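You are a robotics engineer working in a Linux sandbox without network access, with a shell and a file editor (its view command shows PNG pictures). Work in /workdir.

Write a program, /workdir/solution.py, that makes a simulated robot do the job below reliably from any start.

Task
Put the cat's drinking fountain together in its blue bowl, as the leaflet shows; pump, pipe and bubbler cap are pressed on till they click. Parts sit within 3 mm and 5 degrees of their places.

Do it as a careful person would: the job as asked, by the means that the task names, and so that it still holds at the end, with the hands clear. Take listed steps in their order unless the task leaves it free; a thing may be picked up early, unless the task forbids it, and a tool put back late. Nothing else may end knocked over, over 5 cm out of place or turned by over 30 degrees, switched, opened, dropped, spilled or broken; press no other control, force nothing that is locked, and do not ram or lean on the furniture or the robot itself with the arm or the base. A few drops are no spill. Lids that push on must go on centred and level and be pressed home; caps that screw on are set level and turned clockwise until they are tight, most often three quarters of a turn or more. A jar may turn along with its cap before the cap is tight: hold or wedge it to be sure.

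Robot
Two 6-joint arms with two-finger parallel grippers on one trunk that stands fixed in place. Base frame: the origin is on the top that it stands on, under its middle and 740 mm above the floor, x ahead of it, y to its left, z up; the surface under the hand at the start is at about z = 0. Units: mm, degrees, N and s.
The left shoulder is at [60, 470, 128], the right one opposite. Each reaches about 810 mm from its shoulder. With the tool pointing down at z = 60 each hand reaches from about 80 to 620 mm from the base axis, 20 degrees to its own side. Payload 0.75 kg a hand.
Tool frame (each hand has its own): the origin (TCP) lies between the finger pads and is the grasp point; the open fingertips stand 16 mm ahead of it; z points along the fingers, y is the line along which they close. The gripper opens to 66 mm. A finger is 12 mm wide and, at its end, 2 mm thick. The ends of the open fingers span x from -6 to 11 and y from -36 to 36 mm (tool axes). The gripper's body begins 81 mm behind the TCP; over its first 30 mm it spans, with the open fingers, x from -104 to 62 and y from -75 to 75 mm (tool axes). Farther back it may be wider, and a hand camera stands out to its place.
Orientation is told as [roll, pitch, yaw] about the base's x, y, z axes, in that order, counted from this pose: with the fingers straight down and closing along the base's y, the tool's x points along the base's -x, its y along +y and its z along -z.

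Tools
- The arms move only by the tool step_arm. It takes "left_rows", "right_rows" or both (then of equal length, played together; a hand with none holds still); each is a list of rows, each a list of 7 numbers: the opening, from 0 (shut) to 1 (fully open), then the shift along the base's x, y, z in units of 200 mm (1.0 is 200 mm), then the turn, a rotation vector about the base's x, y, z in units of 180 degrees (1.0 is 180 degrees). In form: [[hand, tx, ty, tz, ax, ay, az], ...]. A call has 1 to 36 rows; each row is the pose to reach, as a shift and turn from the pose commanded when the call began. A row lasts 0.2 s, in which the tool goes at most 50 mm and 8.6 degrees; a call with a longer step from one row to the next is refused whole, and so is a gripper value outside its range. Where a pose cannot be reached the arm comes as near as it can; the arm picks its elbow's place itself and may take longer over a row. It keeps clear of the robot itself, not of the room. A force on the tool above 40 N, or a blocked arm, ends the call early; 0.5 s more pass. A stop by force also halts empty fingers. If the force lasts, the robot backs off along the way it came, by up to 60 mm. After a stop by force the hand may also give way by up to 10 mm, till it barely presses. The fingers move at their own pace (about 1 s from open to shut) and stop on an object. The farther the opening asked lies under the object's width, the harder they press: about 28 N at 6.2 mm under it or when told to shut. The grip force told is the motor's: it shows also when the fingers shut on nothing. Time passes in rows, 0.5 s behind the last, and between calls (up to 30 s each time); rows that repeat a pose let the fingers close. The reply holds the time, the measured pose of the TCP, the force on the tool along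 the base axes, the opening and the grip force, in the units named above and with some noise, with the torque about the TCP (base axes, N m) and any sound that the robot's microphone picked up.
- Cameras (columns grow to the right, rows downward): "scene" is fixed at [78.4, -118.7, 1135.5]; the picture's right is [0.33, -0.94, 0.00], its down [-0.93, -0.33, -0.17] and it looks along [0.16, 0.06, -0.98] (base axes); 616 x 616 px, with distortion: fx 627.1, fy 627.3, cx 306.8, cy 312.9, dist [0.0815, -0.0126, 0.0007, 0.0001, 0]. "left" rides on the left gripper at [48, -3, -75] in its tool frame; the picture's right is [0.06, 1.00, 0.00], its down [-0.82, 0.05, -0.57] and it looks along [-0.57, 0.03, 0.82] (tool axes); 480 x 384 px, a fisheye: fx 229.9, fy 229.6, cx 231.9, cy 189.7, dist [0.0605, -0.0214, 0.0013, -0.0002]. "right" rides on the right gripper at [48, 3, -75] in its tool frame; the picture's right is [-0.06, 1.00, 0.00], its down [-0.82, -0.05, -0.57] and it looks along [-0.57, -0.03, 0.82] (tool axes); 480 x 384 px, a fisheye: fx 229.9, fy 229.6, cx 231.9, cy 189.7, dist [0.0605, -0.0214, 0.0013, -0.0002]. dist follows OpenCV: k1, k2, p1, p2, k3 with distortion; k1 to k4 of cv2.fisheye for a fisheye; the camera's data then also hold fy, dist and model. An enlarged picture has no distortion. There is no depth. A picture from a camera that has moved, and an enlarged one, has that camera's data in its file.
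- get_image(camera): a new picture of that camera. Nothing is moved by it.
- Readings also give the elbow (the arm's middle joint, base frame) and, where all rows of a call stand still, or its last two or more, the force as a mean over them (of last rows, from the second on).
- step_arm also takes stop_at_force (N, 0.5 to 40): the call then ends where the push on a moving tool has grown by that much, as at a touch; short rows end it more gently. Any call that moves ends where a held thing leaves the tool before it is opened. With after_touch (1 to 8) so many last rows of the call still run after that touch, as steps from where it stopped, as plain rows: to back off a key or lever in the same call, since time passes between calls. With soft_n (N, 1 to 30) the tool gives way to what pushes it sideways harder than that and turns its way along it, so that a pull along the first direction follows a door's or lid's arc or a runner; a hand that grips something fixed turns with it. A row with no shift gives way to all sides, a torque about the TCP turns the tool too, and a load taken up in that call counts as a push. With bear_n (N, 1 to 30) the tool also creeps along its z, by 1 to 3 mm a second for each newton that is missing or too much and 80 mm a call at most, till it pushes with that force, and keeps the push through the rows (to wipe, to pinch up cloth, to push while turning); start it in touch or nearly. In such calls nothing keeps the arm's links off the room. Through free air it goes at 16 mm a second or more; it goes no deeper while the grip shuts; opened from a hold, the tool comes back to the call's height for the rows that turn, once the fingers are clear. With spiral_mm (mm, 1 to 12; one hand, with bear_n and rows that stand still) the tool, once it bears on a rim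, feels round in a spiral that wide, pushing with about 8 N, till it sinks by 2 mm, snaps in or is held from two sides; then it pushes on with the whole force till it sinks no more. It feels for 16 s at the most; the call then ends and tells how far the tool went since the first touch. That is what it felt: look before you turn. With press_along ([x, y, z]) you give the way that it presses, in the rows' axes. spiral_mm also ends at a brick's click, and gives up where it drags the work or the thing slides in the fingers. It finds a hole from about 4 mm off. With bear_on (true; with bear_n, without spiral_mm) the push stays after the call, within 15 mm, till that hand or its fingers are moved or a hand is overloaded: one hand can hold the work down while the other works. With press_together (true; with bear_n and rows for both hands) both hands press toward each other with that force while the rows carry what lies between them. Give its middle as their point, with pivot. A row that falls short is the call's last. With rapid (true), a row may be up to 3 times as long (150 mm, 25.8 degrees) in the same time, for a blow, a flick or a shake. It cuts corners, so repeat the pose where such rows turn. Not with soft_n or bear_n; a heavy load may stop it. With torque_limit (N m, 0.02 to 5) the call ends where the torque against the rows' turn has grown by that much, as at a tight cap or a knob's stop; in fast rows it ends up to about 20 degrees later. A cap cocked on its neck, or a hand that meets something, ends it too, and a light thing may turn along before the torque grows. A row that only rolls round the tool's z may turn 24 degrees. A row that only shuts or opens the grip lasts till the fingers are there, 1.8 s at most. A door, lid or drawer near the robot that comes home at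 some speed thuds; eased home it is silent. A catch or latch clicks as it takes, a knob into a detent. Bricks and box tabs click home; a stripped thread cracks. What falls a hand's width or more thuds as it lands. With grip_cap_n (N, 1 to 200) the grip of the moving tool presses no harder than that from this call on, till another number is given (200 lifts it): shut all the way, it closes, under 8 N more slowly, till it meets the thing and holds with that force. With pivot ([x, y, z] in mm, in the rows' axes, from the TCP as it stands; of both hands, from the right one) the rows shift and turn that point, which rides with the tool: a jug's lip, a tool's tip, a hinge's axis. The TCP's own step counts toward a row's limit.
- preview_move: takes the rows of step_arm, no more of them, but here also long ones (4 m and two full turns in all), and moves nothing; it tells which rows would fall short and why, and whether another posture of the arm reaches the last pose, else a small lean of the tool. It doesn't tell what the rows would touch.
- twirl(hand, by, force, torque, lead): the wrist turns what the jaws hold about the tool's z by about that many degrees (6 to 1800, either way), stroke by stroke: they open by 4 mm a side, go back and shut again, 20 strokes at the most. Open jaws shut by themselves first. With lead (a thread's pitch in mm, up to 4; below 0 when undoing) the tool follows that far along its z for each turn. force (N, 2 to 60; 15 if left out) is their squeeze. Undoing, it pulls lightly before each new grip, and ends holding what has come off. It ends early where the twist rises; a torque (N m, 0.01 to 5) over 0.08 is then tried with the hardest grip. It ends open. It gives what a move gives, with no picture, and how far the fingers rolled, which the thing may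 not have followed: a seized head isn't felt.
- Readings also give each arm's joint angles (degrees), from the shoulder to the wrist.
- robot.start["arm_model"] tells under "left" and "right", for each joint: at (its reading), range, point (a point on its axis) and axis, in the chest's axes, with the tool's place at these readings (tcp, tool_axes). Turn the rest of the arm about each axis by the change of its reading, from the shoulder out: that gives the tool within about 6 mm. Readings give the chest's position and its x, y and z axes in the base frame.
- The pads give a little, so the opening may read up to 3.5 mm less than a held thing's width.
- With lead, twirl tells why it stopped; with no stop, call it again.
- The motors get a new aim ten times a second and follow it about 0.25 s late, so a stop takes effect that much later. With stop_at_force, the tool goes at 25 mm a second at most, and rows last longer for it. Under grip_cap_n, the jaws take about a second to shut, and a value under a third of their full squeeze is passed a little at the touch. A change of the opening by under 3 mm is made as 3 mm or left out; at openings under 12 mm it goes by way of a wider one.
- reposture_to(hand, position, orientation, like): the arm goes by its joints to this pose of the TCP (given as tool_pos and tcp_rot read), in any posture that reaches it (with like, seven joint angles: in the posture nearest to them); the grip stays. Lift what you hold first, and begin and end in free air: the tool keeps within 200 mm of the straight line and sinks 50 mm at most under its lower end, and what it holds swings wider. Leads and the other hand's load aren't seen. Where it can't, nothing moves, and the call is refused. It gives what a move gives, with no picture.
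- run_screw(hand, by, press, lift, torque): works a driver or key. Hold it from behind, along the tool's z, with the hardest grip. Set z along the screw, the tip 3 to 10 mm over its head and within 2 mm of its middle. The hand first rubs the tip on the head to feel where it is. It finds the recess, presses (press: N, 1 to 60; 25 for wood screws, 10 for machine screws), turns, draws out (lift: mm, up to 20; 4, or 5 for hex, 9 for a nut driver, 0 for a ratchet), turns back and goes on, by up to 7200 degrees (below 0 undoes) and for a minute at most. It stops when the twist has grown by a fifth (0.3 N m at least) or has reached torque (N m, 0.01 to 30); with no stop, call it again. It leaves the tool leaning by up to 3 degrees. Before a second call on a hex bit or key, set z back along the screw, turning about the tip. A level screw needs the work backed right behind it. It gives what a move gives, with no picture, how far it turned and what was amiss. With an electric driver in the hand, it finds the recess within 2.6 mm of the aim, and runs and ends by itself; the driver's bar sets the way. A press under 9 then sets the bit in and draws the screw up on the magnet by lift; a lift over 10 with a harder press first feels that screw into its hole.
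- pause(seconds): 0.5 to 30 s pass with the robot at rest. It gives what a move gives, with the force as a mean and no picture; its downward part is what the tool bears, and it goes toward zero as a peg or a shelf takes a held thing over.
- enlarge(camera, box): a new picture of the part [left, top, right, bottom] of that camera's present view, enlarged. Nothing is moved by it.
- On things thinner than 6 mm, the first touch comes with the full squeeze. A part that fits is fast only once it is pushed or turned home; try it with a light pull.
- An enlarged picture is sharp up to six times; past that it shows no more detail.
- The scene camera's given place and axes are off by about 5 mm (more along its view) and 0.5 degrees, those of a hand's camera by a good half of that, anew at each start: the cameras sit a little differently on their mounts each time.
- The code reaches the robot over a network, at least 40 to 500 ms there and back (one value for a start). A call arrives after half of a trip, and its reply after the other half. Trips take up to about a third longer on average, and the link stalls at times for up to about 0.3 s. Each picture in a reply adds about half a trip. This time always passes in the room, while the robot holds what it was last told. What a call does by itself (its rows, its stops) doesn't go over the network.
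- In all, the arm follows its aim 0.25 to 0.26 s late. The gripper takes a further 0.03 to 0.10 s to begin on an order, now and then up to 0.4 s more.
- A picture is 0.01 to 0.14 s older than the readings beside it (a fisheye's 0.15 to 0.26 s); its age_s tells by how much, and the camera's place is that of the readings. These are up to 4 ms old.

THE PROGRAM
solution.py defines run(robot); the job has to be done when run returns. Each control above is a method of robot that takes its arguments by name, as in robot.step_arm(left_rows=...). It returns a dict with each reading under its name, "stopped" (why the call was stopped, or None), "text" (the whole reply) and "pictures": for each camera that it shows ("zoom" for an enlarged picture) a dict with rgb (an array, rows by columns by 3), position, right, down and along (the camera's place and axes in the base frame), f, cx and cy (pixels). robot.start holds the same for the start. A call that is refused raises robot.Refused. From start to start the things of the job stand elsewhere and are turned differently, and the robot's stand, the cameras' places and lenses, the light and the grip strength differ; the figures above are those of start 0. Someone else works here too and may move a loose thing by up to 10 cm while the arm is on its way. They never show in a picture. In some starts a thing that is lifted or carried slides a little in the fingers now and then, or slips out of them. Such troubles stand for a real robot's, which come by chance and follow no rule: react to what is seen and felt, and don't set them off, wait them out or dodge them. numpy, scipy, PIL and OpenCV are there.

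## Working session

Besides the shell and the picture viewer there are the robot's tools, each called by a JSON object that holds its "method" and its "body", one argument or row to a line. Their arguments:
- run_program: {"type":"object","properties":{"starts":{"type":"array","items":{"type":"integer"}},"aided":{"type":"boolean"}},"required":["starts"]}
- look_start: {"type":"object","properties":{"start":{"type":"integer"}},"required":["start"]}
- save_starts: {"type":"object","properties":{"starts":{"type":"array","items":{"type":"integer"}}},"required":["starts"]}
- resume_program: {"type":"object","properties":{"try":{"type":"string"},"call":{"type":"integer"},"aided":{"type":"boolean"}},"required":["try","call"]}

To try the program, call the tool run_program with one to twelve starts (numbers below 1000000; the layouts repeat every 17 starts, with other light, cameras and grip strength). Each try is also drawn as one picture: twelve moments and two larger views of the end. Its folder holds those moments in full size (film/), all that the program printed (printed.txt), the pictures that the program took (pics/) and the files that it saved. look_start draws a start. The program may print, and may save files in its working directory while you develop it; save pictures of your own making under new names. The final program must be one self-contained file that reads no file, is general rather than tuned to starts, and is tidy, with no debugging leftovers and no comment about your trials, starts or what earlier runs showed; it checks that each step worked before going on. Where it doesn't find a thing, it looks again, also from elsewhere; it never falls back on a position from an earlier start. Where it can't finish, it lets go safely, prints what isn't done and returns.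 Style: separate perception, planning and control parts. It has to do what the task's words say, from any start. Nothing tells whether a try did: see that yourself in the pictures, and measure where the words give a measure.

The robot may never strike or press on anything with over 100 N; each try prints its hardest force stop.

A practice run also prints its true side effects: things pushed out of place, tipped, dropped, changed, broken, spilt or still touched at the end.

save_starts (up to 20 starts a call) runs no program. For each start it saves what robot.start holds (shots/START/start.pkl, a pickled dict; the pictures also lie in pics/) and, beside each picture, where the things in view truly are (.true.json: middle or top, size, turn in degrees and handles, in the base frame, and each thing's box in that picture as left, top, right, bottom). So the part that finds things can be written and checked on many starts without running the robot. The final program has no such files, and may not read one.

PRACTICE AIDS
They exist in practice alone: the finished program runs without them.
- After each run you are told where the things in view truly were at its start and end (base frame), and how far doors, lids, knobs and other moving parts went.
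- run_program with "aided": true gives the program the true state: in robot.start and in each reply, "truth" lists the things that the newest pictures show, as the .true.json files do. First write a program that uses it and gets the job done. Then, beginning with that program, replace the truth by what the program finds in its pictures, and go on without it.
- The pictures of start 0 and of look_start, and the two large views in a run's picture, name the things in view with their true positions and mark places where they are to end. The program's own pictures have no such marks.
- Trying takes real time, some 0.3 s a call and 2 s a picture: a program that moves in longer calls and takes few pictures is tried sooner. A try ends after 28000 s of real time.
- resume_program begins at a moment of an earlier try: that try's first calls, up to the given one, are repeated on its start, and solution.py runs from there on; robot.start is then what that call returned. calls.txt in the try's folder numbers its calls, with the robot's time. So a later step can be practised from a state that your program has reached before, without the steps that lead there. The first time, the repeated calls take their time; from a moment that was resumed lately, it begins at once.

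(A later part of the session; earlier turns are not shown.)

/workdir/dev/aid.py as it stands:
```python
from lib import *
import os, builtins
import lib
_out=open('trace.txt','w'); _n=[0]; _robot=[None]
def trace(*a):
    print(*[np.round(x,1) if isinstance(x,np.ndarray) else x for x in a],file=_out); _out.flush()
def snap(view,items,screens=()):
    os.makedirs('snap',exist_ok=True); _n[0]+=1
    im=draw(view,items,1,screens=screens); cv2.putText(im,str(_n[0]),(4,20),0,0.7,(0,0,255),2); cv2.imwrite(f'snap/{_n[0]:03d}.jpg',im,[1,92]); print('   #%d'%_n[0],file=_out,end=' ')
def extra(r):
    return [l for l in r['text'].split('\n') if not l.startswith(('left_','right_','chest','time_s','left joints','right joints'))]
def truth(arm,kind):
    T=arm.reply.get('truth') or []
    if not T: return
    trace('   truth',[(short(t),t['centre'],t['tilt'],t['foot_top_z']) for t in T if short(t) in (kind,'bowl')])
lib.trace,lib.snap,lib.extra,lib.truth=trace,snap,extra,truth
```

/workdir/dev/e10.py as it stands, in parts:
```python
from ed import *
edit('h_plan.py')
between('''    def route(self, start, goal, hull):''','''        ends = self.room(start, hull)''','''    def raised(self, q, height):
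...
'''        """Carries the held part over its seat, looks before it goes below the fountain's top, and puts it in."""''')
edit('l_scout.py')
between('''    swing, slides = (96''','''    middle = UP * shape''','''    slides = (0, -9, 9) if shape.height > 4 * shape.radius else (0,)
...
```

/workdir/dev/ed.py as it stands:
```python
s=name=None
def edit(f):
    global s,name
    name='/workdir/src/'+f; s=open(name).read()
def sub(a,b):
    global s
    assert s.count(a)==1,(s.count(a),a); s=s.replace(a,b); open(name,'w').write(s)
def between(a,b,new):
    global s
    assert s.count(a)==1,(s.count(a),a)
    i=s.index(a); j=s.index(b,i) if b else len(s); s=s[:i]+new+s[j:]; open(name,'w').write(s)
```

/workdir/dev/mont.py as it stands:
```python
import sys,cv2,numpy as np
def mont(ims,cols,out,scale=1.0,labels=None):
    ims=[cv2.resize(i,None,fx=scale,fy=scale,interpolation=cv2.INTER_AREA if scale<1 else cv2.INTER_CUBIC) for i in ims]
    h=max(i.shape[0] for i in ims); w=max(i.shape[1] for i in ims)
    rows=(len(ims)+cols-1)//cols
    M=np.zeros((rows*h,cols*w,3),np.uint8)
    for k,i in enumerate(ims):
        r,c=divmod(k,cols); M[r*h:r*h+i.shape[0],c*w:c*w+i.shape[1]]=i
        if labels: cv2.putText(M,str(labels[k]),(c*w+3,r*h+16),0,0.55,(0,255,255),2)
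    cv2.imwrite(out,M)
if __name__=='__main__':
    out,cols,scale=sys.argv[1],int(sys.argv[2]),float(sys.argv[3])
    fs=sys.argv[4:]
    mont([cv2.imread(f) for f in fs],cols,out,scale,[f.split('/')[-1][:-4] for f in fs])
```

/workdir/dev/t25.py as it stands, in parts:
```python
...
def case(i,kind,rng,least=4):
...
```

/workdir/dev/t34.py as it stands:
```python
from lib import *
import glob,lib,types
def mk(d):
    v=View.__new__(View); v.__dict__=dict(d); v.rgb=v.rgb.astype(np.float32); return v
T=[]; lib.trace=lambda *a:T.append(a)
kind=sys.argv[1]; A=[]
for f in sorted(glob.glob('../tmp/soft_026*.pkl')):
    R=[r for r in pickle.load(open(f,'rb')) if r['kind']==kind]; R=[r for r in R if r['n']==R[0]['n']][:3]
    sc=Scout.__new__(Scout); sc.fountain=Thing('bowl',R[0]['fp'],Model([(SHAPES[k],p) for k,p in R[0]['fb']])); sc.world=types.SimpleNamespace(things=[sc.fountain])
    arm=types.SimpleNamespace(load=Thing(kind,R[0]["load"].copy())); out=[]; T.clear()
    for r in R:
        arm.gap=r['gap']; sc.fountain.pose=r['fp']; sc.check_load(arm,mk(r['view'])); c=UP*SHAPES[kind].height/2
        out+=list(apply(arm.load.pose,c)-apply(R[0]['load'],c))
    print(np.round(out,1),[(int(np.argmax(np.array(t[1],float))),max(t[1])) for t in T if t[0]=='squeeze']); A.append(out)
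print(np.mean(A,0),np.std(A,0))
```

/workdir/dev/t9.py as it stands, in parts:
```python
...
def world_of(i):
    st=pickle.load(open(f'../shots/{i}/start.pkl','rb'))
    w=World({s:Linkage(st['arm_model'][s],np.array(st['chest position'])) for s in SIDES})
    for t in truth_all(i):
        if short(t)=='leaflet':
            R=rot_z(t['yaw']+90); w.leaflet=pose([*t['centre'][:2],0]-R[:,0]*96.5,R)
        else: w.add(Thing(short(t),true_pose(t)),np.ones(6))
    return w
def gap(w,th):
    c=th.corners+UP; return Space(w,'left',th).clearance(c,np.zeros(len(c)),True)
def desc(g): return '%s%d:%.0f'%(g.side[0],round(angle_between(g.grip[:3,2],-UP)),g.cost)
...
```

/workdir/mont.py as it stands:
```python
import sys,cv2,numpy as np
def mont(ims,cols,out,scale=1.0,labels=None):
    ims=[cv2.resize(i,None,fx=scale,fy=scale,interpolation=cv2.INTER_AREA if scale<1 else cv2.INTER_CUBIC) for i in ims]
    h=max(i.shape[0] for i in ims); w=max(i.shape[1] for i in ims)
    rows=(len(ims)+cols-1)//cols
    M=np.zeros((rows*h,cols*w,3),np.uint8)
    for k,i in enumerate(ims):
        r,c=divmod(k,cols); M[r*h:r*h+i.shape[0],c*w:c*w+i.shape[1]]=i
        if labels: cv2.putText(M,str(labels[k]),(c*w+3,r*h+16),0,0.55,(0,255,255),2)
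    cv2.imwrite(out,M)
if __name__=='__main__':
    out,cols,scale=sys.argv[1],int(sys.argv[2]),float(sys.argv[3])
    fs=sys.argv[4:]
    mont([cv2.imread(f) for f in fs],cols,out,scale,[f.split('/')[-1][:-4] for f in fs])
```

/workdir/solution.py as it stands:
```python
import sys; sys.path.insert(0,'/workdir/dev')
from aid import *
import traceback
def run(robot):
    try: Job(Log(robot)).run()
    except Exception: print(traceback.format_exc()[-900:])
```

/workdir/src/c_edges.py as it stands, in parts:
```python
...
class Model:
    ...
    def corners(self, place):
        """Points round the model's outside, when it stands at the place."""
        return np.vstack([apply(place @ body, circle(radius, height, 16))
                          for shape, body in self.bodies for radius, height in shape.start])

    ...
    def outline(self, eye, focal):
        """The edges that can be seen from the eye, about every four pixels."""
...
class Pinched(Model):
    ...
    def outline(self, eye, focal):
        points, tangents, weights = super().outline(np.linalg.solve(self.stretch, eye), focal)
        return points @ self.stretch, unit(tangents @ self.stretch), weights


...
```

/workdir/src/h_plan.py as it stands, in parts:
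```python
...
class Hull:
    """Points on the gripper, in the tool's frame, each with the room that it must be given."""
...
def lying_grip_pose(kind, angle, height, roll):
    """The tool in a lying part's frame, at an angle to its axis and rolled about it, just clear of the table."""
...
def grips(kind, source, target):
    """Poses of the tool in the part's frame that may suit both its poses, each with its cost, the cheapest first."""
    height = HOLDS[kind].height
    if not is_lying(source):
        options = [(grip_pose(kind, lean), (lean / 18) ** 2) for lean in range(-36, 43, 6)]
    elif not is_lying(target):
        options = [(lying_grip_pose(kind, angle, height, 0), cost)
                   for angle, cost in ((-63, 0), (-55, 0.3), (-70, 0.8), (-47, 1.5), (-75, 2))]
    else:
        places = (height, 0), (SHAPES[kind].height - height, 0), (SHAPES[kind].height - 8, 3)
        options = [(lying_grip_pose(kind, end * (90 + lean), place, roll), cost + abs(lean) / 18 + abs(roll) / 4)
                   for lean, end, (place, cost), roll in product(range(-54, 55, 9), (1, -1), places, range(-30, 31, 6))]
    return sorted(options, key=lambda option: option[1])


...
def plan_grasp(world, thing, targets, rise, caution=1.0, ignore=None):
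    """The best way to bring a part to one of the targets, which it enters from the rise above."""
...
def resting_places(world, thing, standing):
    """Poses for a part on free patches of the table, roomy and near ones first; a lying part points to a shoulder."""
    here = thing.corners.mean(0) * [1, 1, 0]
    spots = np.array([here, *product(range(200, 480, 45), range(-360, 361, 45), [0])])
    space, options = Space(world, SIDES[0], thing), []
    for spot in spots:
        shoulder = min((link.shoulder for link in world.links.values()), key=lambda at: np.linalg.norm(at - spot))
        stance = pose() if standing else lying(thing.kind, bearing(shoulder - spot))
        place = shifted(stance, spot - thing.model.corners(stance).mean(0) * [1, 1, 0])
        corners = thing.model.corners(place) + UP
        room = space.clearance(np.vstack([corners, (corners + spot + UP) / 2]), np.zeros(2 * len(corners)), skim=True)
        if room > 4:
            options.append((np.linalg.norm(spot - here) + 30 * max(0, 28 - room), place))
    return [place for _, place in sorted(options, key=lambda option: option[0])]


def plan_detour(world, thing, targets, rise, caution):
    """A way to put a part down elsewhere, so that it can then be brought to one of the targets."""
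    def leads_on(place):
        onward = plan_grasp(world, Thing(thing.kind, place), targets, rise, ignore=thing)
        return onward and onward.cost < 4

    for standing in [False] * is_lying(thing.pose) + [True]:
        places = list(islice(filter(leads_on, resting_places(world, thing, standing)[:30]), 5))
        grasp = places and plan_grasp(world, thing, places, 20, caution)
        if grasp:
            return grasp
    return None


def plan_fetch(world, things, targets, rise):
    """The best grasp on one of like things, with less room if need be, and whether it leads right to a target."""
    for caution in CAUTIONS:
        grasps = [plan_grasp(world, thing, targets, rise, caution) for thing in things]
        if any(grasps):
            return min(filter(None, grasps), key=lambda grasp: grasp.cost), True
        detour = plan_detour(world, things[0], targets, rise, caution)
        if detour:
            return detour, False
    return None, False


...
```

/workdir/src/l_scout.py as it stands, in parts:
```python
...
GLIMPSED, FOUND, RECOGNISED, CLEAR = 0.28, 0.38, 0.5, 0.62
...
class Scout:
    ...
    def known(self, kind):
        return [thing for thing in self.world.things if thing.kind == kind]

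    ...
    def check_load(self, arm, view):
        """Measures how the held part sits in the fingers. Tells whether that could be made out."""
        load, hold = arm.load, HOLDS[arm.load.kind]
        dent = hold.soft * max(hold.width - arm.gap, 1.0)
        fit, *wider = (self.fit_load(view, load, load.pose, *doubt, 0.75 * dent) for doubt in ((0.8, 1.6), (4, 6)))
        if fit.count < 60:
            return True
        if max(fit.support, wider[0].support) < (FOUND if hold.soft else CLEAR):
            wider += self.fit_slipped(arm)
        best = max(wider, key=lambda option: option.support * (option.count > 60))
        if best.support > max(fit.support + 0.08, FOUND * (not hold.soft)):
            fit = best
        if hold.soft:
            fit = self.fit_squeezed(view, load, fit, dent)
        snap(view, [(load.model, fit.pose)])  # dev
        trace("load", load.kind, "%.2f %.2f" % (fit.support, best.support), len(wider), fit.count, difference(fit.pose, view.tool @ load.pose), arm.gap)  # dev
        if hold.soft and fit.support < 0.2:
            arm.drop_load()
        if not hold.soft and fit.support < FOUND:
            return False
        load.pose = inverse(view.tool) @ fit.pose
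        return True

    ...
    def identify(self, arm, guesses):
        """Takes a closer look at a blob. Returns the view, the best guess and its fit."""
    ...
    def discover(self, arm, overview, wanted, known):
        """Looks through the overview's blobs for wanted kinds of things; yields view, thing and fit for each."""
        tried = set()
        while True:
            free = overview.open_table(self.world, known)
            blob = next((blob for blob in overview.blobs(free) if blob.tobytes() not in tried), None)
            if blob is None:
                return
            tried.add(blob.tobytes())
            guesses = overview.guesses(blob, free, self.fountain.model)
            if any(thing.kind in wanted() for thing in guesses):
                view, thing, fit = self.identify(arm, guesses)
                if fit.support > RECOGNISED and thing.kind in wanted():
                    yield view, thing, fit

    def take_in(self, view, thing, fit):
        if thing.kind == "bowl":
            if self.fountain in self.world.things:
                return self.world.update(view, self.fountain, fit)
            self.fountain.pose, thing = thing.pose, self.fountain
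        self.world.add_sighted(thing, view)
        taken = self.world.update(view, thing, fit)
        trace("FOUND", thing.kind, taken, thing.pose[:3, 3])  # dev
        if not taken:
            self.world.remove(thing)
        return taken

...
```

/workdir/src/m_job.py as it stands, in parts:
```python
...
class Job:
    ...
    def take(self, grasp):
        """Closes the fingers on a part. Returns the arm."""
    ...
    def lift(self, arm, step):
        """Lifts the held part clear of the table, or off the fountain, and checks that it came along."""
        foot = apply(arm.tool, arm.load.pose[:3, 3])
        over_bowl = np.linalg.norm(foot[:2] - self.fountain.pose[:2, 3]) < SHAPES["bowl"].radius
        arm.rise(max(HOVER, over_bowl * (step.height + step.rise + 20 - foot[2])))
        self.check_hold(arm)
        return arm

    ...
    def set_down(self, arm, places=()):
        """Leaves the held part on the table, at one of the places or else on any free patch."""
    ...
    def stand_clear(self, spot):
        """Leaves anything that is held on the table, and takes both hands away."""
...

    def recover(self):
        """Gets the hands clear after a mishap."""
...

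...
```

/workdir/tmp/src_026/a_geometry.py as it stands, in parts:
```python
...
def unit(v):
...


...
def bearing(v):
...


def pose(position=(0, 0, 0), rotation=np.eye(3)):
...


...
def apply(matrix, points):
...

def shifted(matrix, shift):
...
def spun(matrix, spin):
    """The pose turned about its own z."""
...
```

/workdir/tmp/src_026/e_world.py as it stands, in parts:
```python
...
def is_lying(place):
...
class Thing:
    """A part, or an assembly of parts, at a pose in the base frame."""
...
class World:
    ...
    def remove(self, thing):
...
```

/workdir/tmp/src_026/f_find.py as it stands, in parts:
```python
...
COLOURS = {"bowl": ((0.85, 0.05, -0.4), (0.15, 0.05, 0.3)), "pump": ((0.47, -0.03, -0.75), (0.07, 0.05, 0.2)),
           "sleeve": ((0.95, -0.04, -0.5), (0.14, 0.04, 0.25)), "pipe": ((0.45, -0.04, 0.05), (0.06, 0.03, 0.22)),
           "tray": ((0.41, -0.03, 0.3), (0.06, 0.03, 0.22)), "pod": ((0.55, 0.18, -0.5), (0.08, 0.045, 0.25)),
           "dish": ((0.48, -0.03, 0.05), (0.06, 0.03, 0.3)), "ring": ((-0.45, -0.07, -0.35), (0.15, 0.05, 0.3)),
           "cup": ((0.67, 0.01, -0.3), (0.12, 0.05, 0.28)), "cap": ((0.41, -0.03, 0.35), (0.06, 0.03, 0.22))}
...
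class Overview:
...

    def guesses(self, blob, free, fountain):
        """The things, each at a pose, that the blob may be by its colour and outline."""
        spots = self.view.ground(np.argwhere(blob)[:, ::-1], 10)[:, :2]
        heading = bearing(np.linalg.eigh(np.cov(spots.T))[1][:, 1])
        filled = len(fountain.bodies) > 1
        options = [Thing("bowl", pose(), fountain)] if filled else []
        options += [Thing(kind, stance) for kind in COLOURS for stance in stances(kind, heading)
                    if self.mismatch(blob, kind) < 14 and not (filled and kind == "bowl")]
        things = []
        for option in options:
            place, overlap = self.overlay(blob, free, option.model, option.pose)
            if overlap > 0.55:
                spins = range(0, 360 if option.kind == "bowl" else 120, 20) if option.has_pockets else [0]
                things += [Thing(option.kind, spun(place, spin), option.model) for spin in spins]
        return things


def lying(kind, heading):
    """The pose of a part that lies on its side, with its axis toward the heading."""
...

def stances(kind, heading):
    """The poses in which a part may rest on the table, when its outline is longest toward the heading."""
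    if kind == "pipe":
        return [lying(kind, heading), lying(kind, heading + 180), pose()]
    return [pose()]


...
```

```bash
cd /workdir/dev; python - <<'E'
from ed import *
edit('l_scout.py')
sub('(FOUND if hold.soft else CLEAR)','(GLIMPSED if hold.soft else CLEAR)')
sub('0.75 * dent','0.7 * dent')
E
export OMP_NUM_THREADS=1; python t34.py ring | tail -1 & python t34.py sleeve | tail -1; wait; cat t9.py; cat sol_roll.py; cat sol_drop.py
```

```text
[-0.25  0.37 -0.08 -0.11  0.24 -0.02 -0.05  0.22  0.01] [0.57 0.14 0.18 0.54 0.11 0.16 0.54 0.15 0.16]
[-0.27  0.35 -0.14 -0.18  0.28 -0.12 -0.2   0.28 -0.11] [0.46 0.08 0.2  0.46 0.1  0.2  0.44 0.14 0.17]
from lib import *
import time
def world_of(i):
    st=pickle.load(open(f'../shots/{i}/start.pkl','rb'))
    w=World({s:Linkage(st['arm_model'][s],np.array(st['chest position'])) for s in SIDES})
    for t in truth_all(i):
        if short(t)=='leaflet':
            R=rot_z(t['yaw']+90); w.leaflet=pose([*t['centre'][:2],0]-R[:,0]*96.5,R)
        else: w.add(Thing(short(t),true_pose(t)),np.ones(6))
    return w
def gap(w,th):
    c=th.corners+UP; return Space(w,'left',th).clearance(c,np.zeros(len(c)),True)
def desc(g): return '%s%d:%.0f'%(g.side[0],round(angle_between(g.grip[:3,2],-UP)),g.cost)
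if __name__=='__main__':
  rng=np.random.default_rng(int(sys.argv[1])); move=float(sys.argv[2])
  for i in range(17):
    w=world_of(i); B=[t for t in w.things if t.kind=='bowl'][0]; out=[]; t0=time.time(); pk=list(POCKET_PLACES)
    for st in STEPS:
        th=[t for t in w.things if t.kind==st.kind]
        if not th: out.append(st.kind+' -'); continue
        th=th[0]; p0=th.pose
        for _ in range(50*(move>0)):
            th.pose=shifted(p0,unit([*rng.normal(size=2),0])*rng.uniform(0.4,1)*move)
            inside=any(np.linalg.norm(th.corners.mean(0)[:2]-o.pose[:2,3])<SHAPES[o.kind].radius for o in w.things if o is not th)
            if gap(w,th)>15 and not inside and 60<th.pose[0,3]<640: break
            th.pose=p0
        places=[pose(p+UP*st.height) for p in (pk if st.kind=='pod' else [0])]; T=[B.pose@p for p in places]
        t1=time.time(); g,direct=plan_fetch(w,[th],T,st.rise)
        if not direct:
            out.append('%s %s gap%.0f %s (%.0fs)'%(st.kind,th.pose[:2,3].round(),gap(w,th),'NONE' if g is None else 'detour '+desc(g)+' up'*(not is_lying(g.target)),time.time()-t1))
        elif g.cost>6: out.append(st.kind+' '+desc(g))
        w.remove(th); j=0
        if st.kind=='pod':
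            j=np.argmin([np.linalg.norm(p[:3,3]-g.target[:3,3]) for p in T]) if g else 0; pk.pop(j)
        B.model.bodies.append((SHAPES[st.kind],places[j]))
    out and print(i,' | '.join(out),'%.0fs'%(time.time()-t0),'' if w.leaflet is not None else 'noleaf',flush=True)
import sys; sys.path.insert(0,'/workdir/dev')
from aid import *
import traceback
class Roll(Job):
    def run(self):
        self.persist(self.survey); st=STEPS[2]
        for lean,place,roll in ((0,72,24),(0,72,30),(27,82,30),(45,72,18),(18,18,30),(36,82,24),(45,82,30)):
            lib.grips=lambda k,s,t:[(lying_grip_pose(k,e*(90+l*lean),place,r*roll),0) for e in(1,-1) for l in (1,-1) for r in (1,-1)]
            try:
                th=self.provide('pipe')[0]
                g=next(filter(None,(plan_grasp(self.world,th,resting_places(self.world,th,False)[:6],20,c) for c in CAUTIONS)),None)
                if g is None: print(lean,place,roll,'no plan'); continue
                arm=self.take(g); g0=arm.gap; p0=arm.load.pose; self.lift(arm,st); d=difference(arm.load.pose,p0)
                self.set_down(arm,[g.target]); print(lean,place,roll,'ok',g0,d.round(1))
            except Mishap as m:
                print(lean,place,roll,m.args); self.recover(); self.stand_clear(None)
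def run(robot):
    try: Roll(Log(robot)).run()
    except Exception: print(traceback.format_exc()[-900:])
import sys; sys.path.insert(0,'/workdir/dev')
from aid import *
import traceback
class Drop(Job):
    def run(self):
        self.persist(self.survey)
        for kind in ('pump','pod','cup','cap'):
            st=[s for s in STEPS if s.kind==kind][0]; out=[]; spot=None
            for n in range(4):
              try:
                th=self.provide(kind,spot)[0]; here=th.pose[:3,3].copy()
                P=[p for p in resting_places(self.world,th,True) if 70<np.linalg.norm(p[:3,3]-here)<200][:3]
                g=next(filter(None,(plan_grasp(self.world,th,P,20,c) for c in CAUTIONS)),None)
                arm=self.lift(self.take(g),st); d=g.target[:3,3]-here; L=np.linalg.norm(d); k=max(3,int(L/30)+1)
                rows=[[float(i>=k-2),*map(float,(d/(k-.3)*(i+1)+UP*(10*n/k)*2*(i+1))/200),0,0,0] for i in range(k+1)]
                arm.load=None; arm.opening=66; arm.read(self.robot.step_arm(**{arm.side+'_rows':rows})); arm.slack=np.zeros(6)
                self.robot.pause(seconds=1); spot=g.target[:3,3]
                arm.travel(viewpoint(self.world,arm.side,spot,300,8)); r=self.robot.get_image(camera=arm.side)
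                t=min((t for t in r['truth'] if short(t)==kind),key=lambda t:np.linalg.norm(t['centre']-spot))
                out.append((round(t['tilt']),round(np.linalg.norm((t['centre']-spot)[:2])),t['centre'][2]))
                if t['tilt']>20: break
              except (Mishap,GiveUp) as m:
                out.append(m.args[0]); self.recover()
            print(kind,out)
def run(robot):
    try: Drop(Log(robot)).run()
    except Exception: print(traceback.format_exc()[-900:])
```

```bash
cd /workdir/dev; cat > t36.py <<'E'
# a toppled part: can the planner get it in
from t25 import *
kind=sys.argv[1]; cnt=Counter()
for n in range(int(sys.argv[2]),int(sys.argv[3])):
    rng=np.random.default_rng(n); c=case(n%17,kind,rng,least=16)
    if c is None: continue
    w,th,T,st=c; L=lying(kind,rng.uniform(0,360)); th.pose=shifted(L,(th.pose[:3,3]-th.model.corners(L).mean(0))*[1,1,0]); out=[]; t1=time.time(); p0=th.pose; g0=gap(w,th)
    for _ in range(3):
        g,direct=plan_fetch(w,[th],T,st.rise)
        out.append('NONE' if g is None else desc(g)+('' if direct else ' lay' if is_lying(g.target) else ' stand'))
        if g is None or direct: break
        th.pose=g.target
    cnt[len(out) if direct else 'fail']+=1
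    print(n,p0[:2,3].round(),'yaw %.0f gap %.0f'%(bearing(p0[:3,2]),g0),out,'%.0fs'%(time.time()-t1),flush=True)
print(kind,cnt)
E
export OMP_NUM_THREADS=1; timeout 500 python t36.py pump 0 10 & timeout 500 python t36.py cap 0 14 > ../tmp/o.txt; wait; cat ../tmp/o.txt
```

```text
0 [268. 120.] yaw 6 gap 26 ['NONE'] 12s
1 [212. 310.] yaw -18 gap 26 ['NONE'] 18s
2 [ 201. -222.] yaw 33 gap 16 ['NONE'] 18s
3 [161. 166.] yaw 172 gap 30 ['NONE'] 15s
4 [ 32. 138.] yaw 29 gap 30 ['NONE'] 11s
5 [207.  12.] yaw 147 gap 16 ['NONE'] 20s
6 [146. 168.] yaw 135 gap 30 ['NONE'] 17s
7 [576. 461.] yaw 81 gap 30 ['NONE'] 11s
8 [166. 145.] yaw -76 gap 30 ['NONE'] 19s
9 [303. 340.] yaw -80 gap 30 ['NONE'] 19s
pump Counter({'fail': 10})
0 [ 270. -192.] yaw 6 gap 30 ['NONE'] 29s
1 [ 402. -207.] yaw -62 gap 30 ['NONE'] 20s
2 [ 489. -452.] yaw 33 gap 30 ['NONE'] 15s
3 [ 512. -304.] yaw -150 gap 30 ['NONE'] 14s
4 [ 459. -238.] yaw 29 gap 30 ['NONE'] 19s
5 [ 442. -411.] yaw 103 gap 30 ['NONE'] 27s
6 [ 503. -243.] yaw 38 gap 30 ['NONE'] 18s
7 [ 517. -211.] yaw 2 gap 30 ['NONE'] 21s
8 [ 372. -414.] yaw -76 gap 30 ['NONE'] 29s
9 [ 454. -310.] yaw -80 gap 30 ['NONE'] 21s
10 [ 154. -300.] yaw 54 gap 30 ['NONE'] 25s
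11 [ 357. -249.] yaw 25 gap 30 ['NONE'] 15s
12 [ 405. -289.] yaw 65 gap 30 ['NONE'] 23s
13 [ 609. -342.] yaw 94 gap 30 ['NONE'] 22s
cap Counter({'fail': 14})
```

```bash
cd /workdir/dev; cat > t37.py <<'E'
from lib import *
for kind in ('pump','cap','pipe'):
  for h in (HOLDS[kind].height,HOLDS[kind].height+4,HOLDS[kind].height+8):
    out=[]
    for a in (-70,-63,-55,-47,-40,40,47,55,63):
        g=lying_grip_pose(kind,a,h,0); H=Hull(HOLDS[kind].opening)
        L=max(((apply(spun(lying(kind,0),s)@g,H.points)[:,2]-H.room).min() for s in (0,180)))
        out.append('%d:%.0f/%.0f'%(a,L,(apply(g,H.points)[:,2]-H.room).min()))
    print(kind,h,out)
E
python t37.py
```

```text
pump 16 ['-70:15/-75', '-63:15/-54', '-55:15/-29', '-47:15/-7', '-40:15/9', '40:-9/9', '47:8/8', '55:15/3', '63:15/-10']
pump 20 ['-70:15/-71', '-63:15/-50', '-55:15/-25', '-47:15/-3', '-40:15/13', '40:-9/13', '47:8/12', '55:15/7', '63:15/-6']
pump 24 ['-70:15/-67', '-63:15/-46', '-55:15/-21', '-47:15/1', '-40:15/17', '40:-9/17', '47:8/16', '55:15/11', '63:15/-2']
cap 7 ['-70:9/-84', '-63:9/-63', '-55:9/-38', '-47:9/-16', '-40:9/-0', '40:-15/-0', '47:2/-1', '55:9/-6', '63:9/-19']
cap 11 ['-70:9/-80', '-63:9/-59', '-55:9/-34', '-47:9/-12', '-40:9/4', '40:-15/4', '47:2/3', '55:9/-2', '63:9/-15']
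cap 15 ['-70:9/-76', '-63:9/-55', '-55:9/-30', '-47:9/-8', '-40:9/8', '40:-15/8', '47:2/7', '55:9/2', '63:9/-11']
pipe 72 ['-70:2/-19', '-63:2/2', '-55:2/27', '-47:2/49', '-40:2/65', '40:-26/65', '47:-9/64', '55:2/59', '63:2/46']
pipe 76 ['-70:2/-15', '-63:2/6', '-55:2/31', '-47:2/53', '-40:2/69', '40:-26/69', '47:-9/68', '55:2/63', '63:2/50']
pipe 80 ['-70:2/-11', '-63:2/10', '-55:2/35', '-47:2/57', '-40:2/73', '40:-26/73', '47:-9/72', '55:2/67', '63:2/54']
```

```bash
cd /workdir/dev; python - <<'E'
from ed import *
edit('h_plan.py')
sub('''        options = [(lying_grip_pose(kind, angle, height, 0), cost)
                   for angle, cost in ((-63, 0), (-55, 0.3), (-70, 0.8), (-47, 1.5), (-75, 2))]
''','''        options = [(lying_grip_pose(kind, angle, max(height, 11), 0), cost)
                   for angle, cost in ((-63, 0), (-55, 0.3), (-70, 0.8), (-47, 1.5), (-75, 2), (-39, 3), (48, 3))]
''')
E
export OMP_NUM_THREADS=1; timeout 500 python t36.py pump 0 14 & timeout 500 python t36.py cap 0 14 > ../tmp/o.txt; wait; cat ../tmp/o.txt
```

```text
0 [268. 120.] yaw 6 gap 26 ['NONE'] 20s
1 [212. 310.] yaw -18 gap 26 ['l48:4 stand', 'l0:0'] 6s
2 [ 201. -222.] yaw 33 gap 16 ['r39:8 stand', 'r12:3'] 20s
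3 [161. 166.] yaw 172 gap 30 ['l39:4 stand', 'l0:0'] 5s
4 [ 32. 138.] yaw 29 gap 30 ['l48:4 stand', 'r6:0'] 4s
5 [207.  12.] yaw 147 gap 16 ['l48:4 stand', 'r6:0'] 6s
6 [146. 168.] yaw 135 gap 30 ['l39:5 stand', 'l0:0'] 4s
7 [576. 461.] yaw 81 gap 30 ['NONE'] 16s
8 [166. 145.] yaw -76 gap 30 ['r39:7 stand', 'l12:1'] 7s
9 [303. 340.] yaw -80 gap 30 ['l39:4 stand', 'l0:0'] 5s
10 [372. 280.] yaw 54 gap 30 ['l39:4 stand', 'l0:0'] 6s
11 [160. 294.] yaw 10 gap 30 ['l39:4 stand', 'l0:0'] 4s
12 [99. 78.] yaw 65 gap 30 ['NONE'] 21s
13 [143. 109.] yaw -139 gap 30 ['NONE'] 25s
pump Counter({2: 10, 'fail': 4})
0 [ 270. -192.] yaw 6 gap 30 ['r55:3'] 0s
1 [ 402. -207.] yaw -62 gap 30 ['r55:3'] 0s
2 [ 489. -452.] yaw 33 gap 30 ['r63:4'] 0s
3 [ 512. -304.] yaw -150 gap 30 ['r63:5'] 0s
4 [ 459. -238.] yaw 29 gap 30 ['NONE'] 40s
5 [ 442. -411.] yaw 103 gap 30 ['r55:3'] 0s
6 [ 503. -243.] yaw 38 gap 30 ['r90:4 lay', 'r63:4'] 6s
7 [ 517. -211.] yaw 2 gap 30 ['r90:1 lay', 'r63:4'] 4s
8 [ 372. -414.] yaw -76 gap 30 ['r55:3'] 0s
9 [ 454. -310.] yaw -80 gap 30 ['r55:3'] 0s
10 [ 154. -300.] yaw 54 gap 30 ['NONE'] 25s
11 [ 357. -249.] yaw 25 gap 30 ['NONE'] 21s
12 [ 405. -289.] yaw 65 gap 30 ['r81:2 lay', 'r63:4'] 5s
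13 [ 609. -342.] yaw 94 gap 30 ['r81:3 lay', 'r63:3'] 6s
cap Counter({1: 7, 2: 4, 'fail': 3})
```

```bash
cd /workdir/dev; python - <<'E'
from ed import *
edit('h_plan.py')
between('def plan_detour(','def plan_fetch(','''def stopovers(world, thing, targets, rise):
    """Groups of places on the table from which a part can be brought to a target, or at least be stood up."""
    def leading_to(goals, height, standing, most):
        def leads_on(place):
            onward = plan_grasp(world, Thing(thing.kind, place), goals, height, ignore=thing)
            return onward and onward.cost < most
        return list(islice(filter(leads_on, resting_places(world, thing, standing)[:30]), 5))

    if is_lying(thing.pose):
        yield leading_to(targets, rise, False, 4)
    stands = leading_to(targets, rise, True, 4)
    yield stands
    if is_lying(thing.pose) and stands:
        yield leading_to(stands, 20, False, 8)


''')
sub('''        detour = plan_detour(world, things[0], targets, rise, caution)
        if detour:
            return detour, False
''','''        for places in filter(None, stopovers(world, things[0], targets, rise)):
            detour = plan_grasp(world, things[0], places, 20, caution)
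            if detour:
                return detour, False
''')
edit('f_find.py')
sub('''    def guesses(self, blob, free, fountain):
        """The things, each at a pose, that the blob may be by its colour and outline."""
''','''    def guesses(self, blob, free, fountain, toppled):
        """The things, each at a pose, that the blob may be by its colour and outline: as laid out, or toppled."""
''')
sub('''        options = [Thing("bowl", pose(), fountain)] if filled else []
        options += [Thing(kind, stance) for kind in COLOURS for stance in stances(kind, heading)
''','''        options = [Thing("bowl", pose(), fountain)] if filled and not toppled else []
        options += [Thing(kind, stance) for kind in COLOURS for stance in stances(kind, heading, toppled)
''')
sub('''def stances(kind, heading):
    """The poses in which a part may rest on the table, when its outline is longest toward the heading."""
''','''def stances(kind, heading, toppled):
    """The poses in which a part may rest on the table, when its outline is longest toward the heading."""
    if toppled:
        return [lying(kind, turn) for turn in range(0, 360, 18) if kind in ("pump", "cap")]
''')
edit('l_scout.py')
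between('''            guesses = overview.guesses(blob''','''    def take_in(''','''            for toppled in (False, True):
                guesses = overview.guesses(blob, free, self.fountain.model, toppled)
                if any(thing.kind in wanted() for thing in guesses):
                    view, thing, fit = self.identify(arm, guesses)
                    if fit.support > RECOGNISED:
                        if thing.kind in wanted():
                            yield view, thing, fit
                        break

''')
E
export OMP_NUM_THREADS=1; timeout 550 python t36.py pump 0 14 & timeout 550 python t36.py cap 0 14 > ../tmp/o.txt; wait; cat ../tmp/o.txt
```

```text
0 [268. 120.] yaw 6 gap 26 ['NONE'] 62s
1 [212. 310.] yaw -18 gap 26 ['l48:4 stand', 'l0:0'] 6s
2 [ 201. -222.] yaw 33 gap 16 ['r39:8 stand', 'r12:3'] 56s
3 [161. 166.] yaw 172 gap 30 ['l39:4 stand', 'l0:0'] 6s
4 [ 32. 138.] yaw 29 gap 30 ['l48:4 stand', 'r6:0'] 5s
5 [207.  12.] yaw 147 gap 16 ['l48:4 stand', 'r6:0'] 7s
6 [146. 168.] yaw 135 gap 30 ['l39:5 stand', 'l0:0'] 4s
7 [576. 461.] yaw 81 gap 30 ['NONE'] 38s
8 [166. 145.] yaw -76 gap 30 ['r39:7 stand', 'l12:1'] 7s
9 [303. 340.] yaw -80 gap 30 ['l39:4 stand', 'l0:0'] 5s
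10 [372. 280.] yaw 54 gap 30 ['l39:4 stand', 'l0:0'] 4s
11 [160. 294.] yaw 10 gap 30 ['l39:4 stand', 'l0:0'] 5s
12 [99. 78.] yaw 65 gap 30 ['NONE'] 54s
13 [143. 109.] yaw -139 gap 30 ['NONE'] 62s
pump Counter({2: 10, 'fail': 4})
0 [ 270. -192.] yaw 6 gap 30 ['r55:3'] 0s
1 [ 402. -207.] yaw -62 gap 30 ['r55:3'] 0s
2 [ 489. -452.] yaw 33 gap 30 ['r63:4'] 0s
3 [ 512. -304.] yaw -150 gap 30 ['r63:5'] 0s
4 [ 459. -238.] yaw 29 gap 30 ['NONE'] 86s
5 [ 442. -411.] yaw 103 gap 30 ['r55:3'] 0s
6 [ 503. -243.] yaw 38 gap 30 ['r90:4 lay', 'r63:4'] 6s
7 [ 517. -211.] yaw 2 gap 30 ['r90:1 lay', 'r63:4'] 4s
8 [ 372. -414.] yaw -76 gap 30 ['r55:3'] 0s
9 [ 454. -310.] yaw -80 gap 30 ['r55:3'] 0s
10 [ 154. -300.] yaw 54 gap 30 ['NONE'] 83s
11 [ 357. -249.] yaw 25 gap 30 ['NONE'] 71s
12 [ 405. -289.] yaw 65 gap 30 ['r81:2 lay', 'r63:4'] 5s
13 [ 609. -342.] yaw 94 gap 30 ['r81:3 lay', 'r63:3'] 4s
cap Counter({1: 7, 2: 4, 'fail': 3})
```

```bash
cd /workdir/dev; cat > t38.py <<'E'
from t25 import *
for kind,n in (('pump',0),('pump',12),('cap',4),('cap',11)):
    rng=np.random.default_rng(n); w,th,T,st=case(n%17,kind,rng,least=16); L=lying(kind,rng.uniform(0,360)); th.pose=shifted(L,(th.pose[:3,3]-th.model.corners(L).mean(0))*[1,1,0])
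    G=list(stopovers(w,th,T,st.rise)); print(kind,n,[len(g) for g in G],[[p[:2,3].round() for p in g] for g in G])
    R=resting_places(w,th,False)[:12]
    print([(lambda g:g and desc(g))(plan_grasp(w,Thing(kind,p),G[1],20,ignore=th)) for p in R])
    print([(lambda g:g and desc(g))(plan_grasp(w,th,[p],20)) for p in R[:4]])
E
OMP_NUM_THREADS=1 python t38.py
```

```text
pump 0 [0, 5, 0] [[], [array([290., 135.]), array([335., 135.]), array([245., 135.]), array([290., 180.]), array([335., 180.])], []]
[None, None, None, None, None, None, None, None, None, None, None, None]
['l81:7', 'l72:8', 'l90:6', 'l90:6']
pump 12 [0, 5, 0] [[], [array([111., 102.]), array([200., 270.]), array([290., 180.]), array([200., -90.]), array([200., 315.])], []]
[None, None, None, None, None, None, None, None, None, None, None, None]
['l81:1', 'l81:1', 'l90:3', 'l90:2']
cap 4 [1, 5, 0] [[array([435., -79.])], [array([ 472., -231.]), array([ 470., -225.]), array([ 470., -270.]), array([ 425., -225.]), array([ 470., -180.])], []]
[None, None, None, None, None, None, None, None, None, None, None, None]
['r108:7', 'r108:7', 'r108:6', 'r72:6']
cap 11 [0, 5, 0] [[], [array([ 370., -243.]), array([ 380., -225.]), array([ 380., -270.]), array([ 335., -225.]), array([ 335., -270.])], []]
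[None, None, None, None, None, None, None, None, None, None, None, None]
['r99:3', 'r90:3', 'r108:3', 'r99:3']
```

```bash
cd /workdir/dev; cat > t39.py <<'E'
from t25 import *
w=world_of(0)
for t in list(w.things): w.remove(t)
w.leaflet=None; print(w.links['left'].limits.T)
for kind in ('pump','cap'):
  for spot in ([290,135,0],[200,250,0],[400,300,0],[380,100,0],[300,0,0]):
    b=bearing(w.links['left'].shoulder-spot); out=[]
    for d in range(0,360,30):
        th=Thing(kind,shifted(lying(kind,b+d),spot)); g=plan_grasp(w,th,[pose(spot)],20); out.append(desc(g) if g else '-')
    print(kind,spot,out)
E
OMP_NUM_THREADS=1 python t39.py
```

```text
[[-175. -104.    2. -175. -105. -175.]
 [ 175.   70.  178.  175.  126.  175.]]
pump [290, 135, 0] ['-', 'l48:5', 'l39:4', 'l39:4', 'l48:4', 'r48:4', 'r39:5', 'l48:6', 'l48:4', 'l39:4', 'l39:4', 'l48:5']
pump [200, 250, 0] ['-', '-', 'l39:4', 'l39:4', 'l48:4', 'l48:4', 'l48:4', 'l48:4', 'l48:4', 'l39:4', 'l39:4', '-']
pump [400, 300, 0] ['-', 'l48:5', 'l39:4', 'l39:4', 'l39:4', 'l48:4', 'l48:6', 'l48:4', 'l39:4', 'l39:4', 'l39:4', 'l48:5']
pump [380, 100, 0] ['-', 'l48:5', 'l48:4', 'l39:4', 'r48:6', 'r48:4', '-', '-', 'l48:10', 'l39:4', 'l48:4', 'l48:5']
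pump [300, 0, 0] ['-', 'l48:4', 'r48:4', 'l48:4', '-', 'r39:5', 'r48:4', 'r48:4', '-', 'l48:4', 'l48:4', 'l48:4']
cap [290, 135, 0] ['-', 'l39:5', 'l39:4', 'l39:4', 'l48:4', 'r48:4', 'r39:5', 'l48:5', 'l48:4', 'l39:4', 'l39:4', 'l39:5']
cap [200, 250, 0] ['-', '-', 'l39:4', 'l39:4', 'l48:4', 'l48:4', 'l48:4', 'l48:4', 'l48:4', 'l39:4', 'l39:4', 'l39:7']
cap [400, 300, 0] ['-', 'l48:5', 'l39:4', 'l39:4', 'l39:4', 'l48:4', 'l48:5', 'l48:4', 'l39:4', 'l39:4', 'l39:4', 'l48:5']
cap [380, 100, 0] ['-', 'l39:5', 'l48:4', 'l39:4', 'r48:6', 'r48:4', '-', '-', 'l48:8', 'l39:4', 'l48:4', 'l39:5']
cap [300, 0, 0] ['-', 'l48:5', 'r48:4', 'l48:4', '-', 'r39:5', 'r48:4', 'r48:4', '-', 'l48:4', 'l48:4', 'l48:5']
```

```bash
cd /workdir/dev; python - <<'E'
from ed import *
edit('h_plan.py')
sub('''    """Poses for a part on free patches of the table, roomy and near ones first; a lying part points to a shoulder."""
''','''    """Poses for a part on free patches of the table, roomy and near ones first.

    To be turned upright, the lying pipe should point to a shoulder, and a short part across that line.
    """
''')
sub('''    for spot in spots:
        shoulder''','''    for spot, turn in product(spots, (0,) if standing or thing.kind == "pipe" else (80, -80)):
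        shoulder''')
sub('bearing(shoulder - spot))','bearing(shoulder - spot) + turn)')
E
export OMP_NUM_THREADS=1; timeout 550 python t36.py pump 0 17 & timeout 550 python t36.py cap 0 17 > ../tmp/o.txt; wait; cat ../tmp/o.txt
```

```text
0 [268. 120.] yaw 6 gap 26 ['l90:6 lay', 'l48:4 stand', 'l6:0'] 25s
1 [212. 310.] yaw -18 gap 26 ['l48:4 stand', 'l0:0'] 9s
2 [ 201. -222.] yaw 33 gap 16 ['r90:0 lay', 'r39:4 stand', 'r12:3'] 29s
3 [161. 166.] yaw 172 gap 30 ['l39:4 stand', 'l0:0'] 10s
4 [ 32. 138.] yaw 29 gap 30 ['l48:4 stand', 'r6:0'] 11s
5 [207.  12.] yaw 147 gap 16 ['l48:4 stand', 'r6:0'] 8s
6 [146. 168.] yaw 135 gap 30 ['l39:5 stand', 'l0:0'] 9s
7 [576. 461.] yaw 81 gap 30 ['l90:0 lay', 'l39:4 stand', 'l0:0'] 28s
8 [166. 145.] yaw -76 gap 30 ['r39:7 stand', 'l12:1'] 10s
9 [303. 340.] yaw -80 gap 30 ['l39:4 stand', 'l0:0'] 13s
10 [372. 280.] yaw 54 gap 30 ['l39:4 stand', 'l0:0'] 12s
11 [160. 294.] yaw 10 gap 30 ['l39:4 stand', 'l0:0'] 11s
12 [99. 78.] yaw 65 gap 30 ['l90:1 lay', 'l39:4 stand', 'l0:0'] 23s
13 [143. 109.] yaw -139 gap 30 ['l90:0 lay', 'l39:4 stand', 'l6:1'] 28s
14 [ 54. 201.] yaw -86 gap 30 ['l90:0 lay', 'l39:4 stand', 'l0:0'] 25s
15 [354. 259.] yaw 53 gap 30 ['l39:4 stand', 'l0:0'] 12s
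16 [259. 294.] yaw -45 gap 30 ['l48:4 stand', 'l0:0'] 9s
pump Counter({2: 11, 3: 6})
0 [ 270. -192.] yaw 6 gap 30 ['r55:3'] 0s
1 [ 402. -207.] yaw -62 gap 30 ['r55:3'] 0s
2 [ 489. -452.] yaw 33 gap 30 ['r63:4'] 0s
3 [ 512. -304.] yaw -150 gap 30 ['r63:5'] 0s
4 [ 459. -238.] yaw 29 gap 30 ['r90:0 lay', 'r55:3'] 3s
5 [ 442. -411.] yaw 103 gap 30 ['r55:3'] 0s
6 [ 503. -243.] yaw 38 gap 30 ['r108:1 lay', 'r55:3'] 2s
7 [ 517. -211.] yaw 2 gap 30 ['r90:0 lay', 'r55:3'] 2s
8 [ 372. -414.] yaw -76 gap 30 ['r55:3'] 0s
9 [ 454. -310.] yaw -80 gap 30 ['r55:3'] 0s
10 [ 154. -300.] yaw 54 gap 30 ['r90:0 lay', 'r55:3'] 3s
11 [ 357. -249.] yaw 25 gap 30 ['r90:0 lay', 'r55:3'] 4s
12 [ 405. -289.] yaw 65 gap 30 ['r90:0 lay', 'r55:4'] 2s
13 [ 609. -342.] yaw 94 gap 30 ['r90:2 lay', 'r55:3'] 3s
14 [ 490. -268.] yaw -50 gap 30 ['r55:3'] 0s
15 [ 348. -178.] yaw 53 gap 30 ['r90:0 lay', 'r55:3'] 3s
16 [ 379. -100.] yaw 125 gap 30 ['r99:1 lay', 'r63:4'] 2s
cap Counter({2: 9, 1: 8})
```

```bash
cd /workdir/dev; cat > sol_topple.py <<'E'
import sys; sys.path.insert(0,'/workdir/dev')
from aid import *
import traceback
class Topple(Job):
    faked=False
    def survey(self,spot):
        Job.survey(self,spot); rng=np.random.default_rng(int(abs(self.fountain.pose[0,3])*100)); old=lib.grips
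        for kind in ('pump','cap'):
            th=self.scout.known(kind)[0]; st=[s for s in STEPS if s.kind==kind][0]
            lib.grips=lambda k,s,t:[(lying_grip_pose(k,a,max(HOLDS[k].height,11),0),0) for a in (-39,48)]
            P=[pose(p[:3,3])@lying(kind,rng.uniform(0,360)) for p in resting_places(self.world,th,True)[:8]]
            g=plan_grasp(self.world,th,P,20); lib.grips=old
            if g is None: print('no plan',kind); continue
            try:
                arm=self.lift(self.take(g),st); self.set_down(arm,[g.target]); self.world.remove(self.scout.known(kind)[0]); print('toppled',kind)
            except Mishap as m: print(m.args); self.recover()
        self.stand_clear(None); self.rng=rng
    def insert(self,arm,step):
        if not self.faked:
            self.faked=True; d=unit([*self.rng.normal(size=2),0])*95; self.fountain.pose=shifted(self.fountain.pose,d); print('bowl faked',d.round())
        Job.insert(self,arm,step)
def run(robot):
    try: Topple(Log(robot)).run()
    except Exception: print(traceback.format_exc()[-900:])
E
cp sol_topple.py ../solution.py
```

```text
(no output)
```

{"method": "run_program", "body": {
  "starts": [3006,3016,3017,3018],
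  "aided": true
}}

```text
start 3006: the program ran to its end; ended at 908 s after 513 calls; force stops 0; side effects: none; picture: runs/028_start3006/film.png
truly, at the start (base frame, mm): fountain bowl middle [305.0, 80.0, 40.0], turned -90.0 degrees; foam sleeve middle [408.0, 223.0, 13.0], turned -172.0 degrees; filter tray middle [264.0, 389.0, 12.0], turned 153.0 degrees; filter pod middle [236.0, -52.0, 9.0], turned 20.0 degrees; filter pod middle [128.0, 99.0, 9.0], turned 86.0 degrees; filter pod middle [448.0, -286.0, 9.0], turned 104.0 degrees; drinking dish middle [272.0, -317.0, 10.0], turned 35.0 degrees; seal ring middle [407.0, 410.0, 5.0], turned -99.0 degrees; spill cup middle [388.0, -118.0, 10.0], turned -83.0 degrees; water pump middle [128.0, 183.0, 24.0], turned 43.0 degrees; riser pipe middle [222.0, 205.0, 11.0], turned -179.0 degrees; bubbler cap middle [452.0, -212.0, 12.0], turned -153.0 degrees; leaflet middle [572.0, 165.0, 133.0], turned -89.0 degrees
truly, at the end (base frame, mm): fountain bowl middle [305.0, 80.0, 40.0], turned -90.0 degrees; drinking dish middle [305.0, 79.0, 85.0], turned 20.0 degrees; seal ring middle [304.0, 80.0, 100.0], turned -179.0 degrees; spill cup middle [305.0, 80.0, 115.0], turned -53.0 degrees; riser pipe middle [305.0, 80.0, 87.0], turned -147.0 degrees; bubbler cap middle [305.0, 80.0, 134.0], turned -135.0 degrees; leaflet middle [572.0, 165.0, 133.0], turned -89.0 degrees
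toppled pump
toppled cap
bowl faked [-39.  87.   0.]
Looking again: the bowl is not where it was.
The fountain is put together.

start 3016: the program ran to its end; ended at 655 s after 446 calls; force stops 0; side effects: none; picture: runs/028_start3016/film.png
truly, at the start (base frame, mm): fountain bowl middle [305.0, 80.0, 40.0], turned -90.0 degrees; foam sleeve middle [147.0, 22.0, 13.0], turned -97.0 degrees; filter tray middle [347.0, 346.0, 12.0], turned -73.0 degrees; filter pod middle [380.0, -52.0, 9.0], turned -129.0 degrees; filter pod middle [183.0, -110.0, 9.0], turned 112.0 degrees; filter pod middle [485.0, -156.0, 9.0], turned 60.0 degrees; drinking dish middle [199.0, -285.0, 10.0], turned 29.0 degrees; seal ring middle [68.0, 269.0, 5.0], turned -150.0 degrees; spill cup middle [415.0, -294.0, 10.0], turned -27.0 degrees; water pump middle [580.0, 401.0, 24.0], turned -16.0 degrees; riser pipe middle [440.0, 99.0, 11.0], turned 93.0 degrees; bubbler cap middle [614.0, -168.0, 12.0], turned 116.0 degrees; leaflet middle [613.0, 112.0, 133.0], turned -84.0 degrees
truly, at the end (base frame, mm): fountain bowl middle [305.0, 80.0, 40.0], turned -90.0 degrees; drinking dish middle [305.0, 81.0, 85.0], turned -2.0 degrees; seal ring middle [305.0, 80.0, 100.0], turned -135.0 degrees; spill cup middle [306.0, 80.0, 115.0], turned -13.0 degrees; riser pipe middle [305.0, 80.0, 87.0], turned 28.0 degrees; bubbler cap middle [305.0, 80.0, 134.0], turned 143.0 degrees
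('the pump is not where it was', array([573.63, 404.98,   0.01]))
toppled cap
bowl faked [-52.  80.   0.]
Looking again: the bowl is not where it was.
The fountain is put together.

start 3017: the program ran to its end; ended at 763 s after 488 calls; force stops 0; side effects: none; picture: runs/028_start3017/film.png
truly, at the start (base frame, mm): fountain bowl middle [337.0, -42.0, 40.0], turned -87.0 degrees; foam sleeve middle [322.0, 129.0, 13.0], turned -128.0 degrees; filter tray middle [299.0, 363.0, 12.0], turned -16.0 degrees; filter pod middle [182.0, -79.0, 9.0], turned 100.0 degrees; filter pod middle [164.0, -12.0, 9.0], turned 102.0 degrees; filter pod middle [275.0, -183.0, 9.0], turned 128.0 degrees; drinking dish middle [245.0, -364.0, 10.0], turned 122.0 degrees; seal ring middle [377.0, 224.0, 5.0], turned -21.0 degrees; spill cup middle [446.0, -188.0, 10.0], turned 22.0 degrees; water pump middle [219.0, 155.0, 24.0], turned 35.0 degrees; riser pipe middle [588.0, 250.0, 11.0], turned 84.0 degrees; bubbler cap middle [422.0, -392.0, 12.0], turned -34.0 degrees; leaflet middle [614.0, -40.0, 133.0], turned -92.0 degrees
truly, at the end (base frame, mm): fountain bowl middle [337.0, -42.0, 40.0], turned -87.0 degrees; foam sleeve middle [337.0, -41.0, 27.0], turned -149.0 degrees; filter tray middle [338.0, -41.0, 62.0], turned -15.0 degrees; drinking dish middle [338.0, -42.0, 85.0], turned 153.0 degrees; seal ring middle [337.0, -42.0, 100.0], turned -74.0 degrees; spill cup middle [338.0, -42.0, 115.0], turned 57.0 degrees; water pump middle [337.0, -42.0, 32.0], turned -97.0 degrees; riser pipe middle [337.0, -42.0, 87.0], turned 58.0 degrees; bubbler cap middle [337.0, -42.0, 134.0], turned 24.0 degrees
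toppled pump
toppled cap
bowl faked [92. 22.  0.]
Looking again: the bowl is not where it was.
Looking again: the sleeve is not where it was.
Looking again: the sleeve left the fingers.
Looking again: the pipe could not be reached.
The fountain is put together.

start 3018: the program ran to its end; ended at 546 s after 339 calls; force stops 0; side effects: none; picture: runs/028_start3018/film.png
truly, at the start (base frame, mm): fountain bowl middle [305.0, 30.0, 40.0], turned -90.0 degrees; foam sleeve middle [100.0, 93.0, 13.0], turned -30.0 degrees; filter tray middle [172.0, 287.0, 12.0], turned -1.0 degrees; filter pod middle [87.0, -70.0, 9.0], turned 108.0 degrees; filter pod middle [160.0, -21.0, 9.0], turned 125.0 degrees; filter pod middle [303.0, 164.0, 9.0], turned -119.0 degrees; drinking dish middle [310.0, -187.0, 10.0], turned 88.0 degrees; seal ring middle [422.0, 183.0, 5.0], turned 85.0 degrees; spill cup middle [564.0, -243.0, 10.0], turned 49.0 degrees; water pump middle [381.0, 291.0, 24.0], turned 151.0 degrees; riser pipe middle [475.0, 391.0, 11.0], turned -30.0 degrees; bubbler cap middle [529.0, -346.0, 12.0], turned -114.0 degrees; leaflet middle [597.0, 64.0, 133.0], turned -100.0 degrees
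truly, at the end (base frame, mm): fountain bowl middle [305.0, 30.0, 40.0], turned -90.0 degrees; foam sleeve middle [306.0, 29.0, 27.0], turned 2.0 degrees; filter tray middle [172.0, 287.0, 12.0], turned -1.0 degrees; filter pod middle [87.0, -70.0, 9.0], turned 108.0 degrees; filter pod middle [160.0, -21.0, 9.0], turned 125.0 degrees; filter pod middle [303.0, 164.0, 9.0], turned -119.0 degrees; drinking dish middle [310.0, -187.0, 10.0], turned 88.0 degrees; seal ring middle [422.0, 183.0, 5.0], turned 85.0 degrees; spill cup middle [564.0, -243.0, 10.0], turned 49.0 degrees; water pump middle [305.0, 30.0, 32.0], turned 114.0 degrees; riser pipe middle [278.0, 54.0, 44.0], turned 30.0 degrees; bubbler cap middle [527.0, -346.0, 12.0], turned -114.0 degrees
toppled pump
toppled cap
bowl faked [-75.  59.   0.]
Looking again: the bowl is not where it was.
The pipe is not home yet.
Looking again: the pipe is not where it was.
The pipe is not home yet.
Looking again: the pipe is not where it was.
Looking again: the pipe is not at its place.
The pipe is not home yet.
Looking again: the pipe is not where it was.
The pipe is not home yet.
Looking again: the pipe is not where it was.
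The pipe is not home yet.
Looking again: the pipe is not where it was.
The pipe is not home yet.
Looking again: the pipe is not where it was.
The pipe is not home yet.
Stopping: the pipe is not where it was. Not done: pipe, tray, pod, pod, pod, dish, ring, cup, cap.
```

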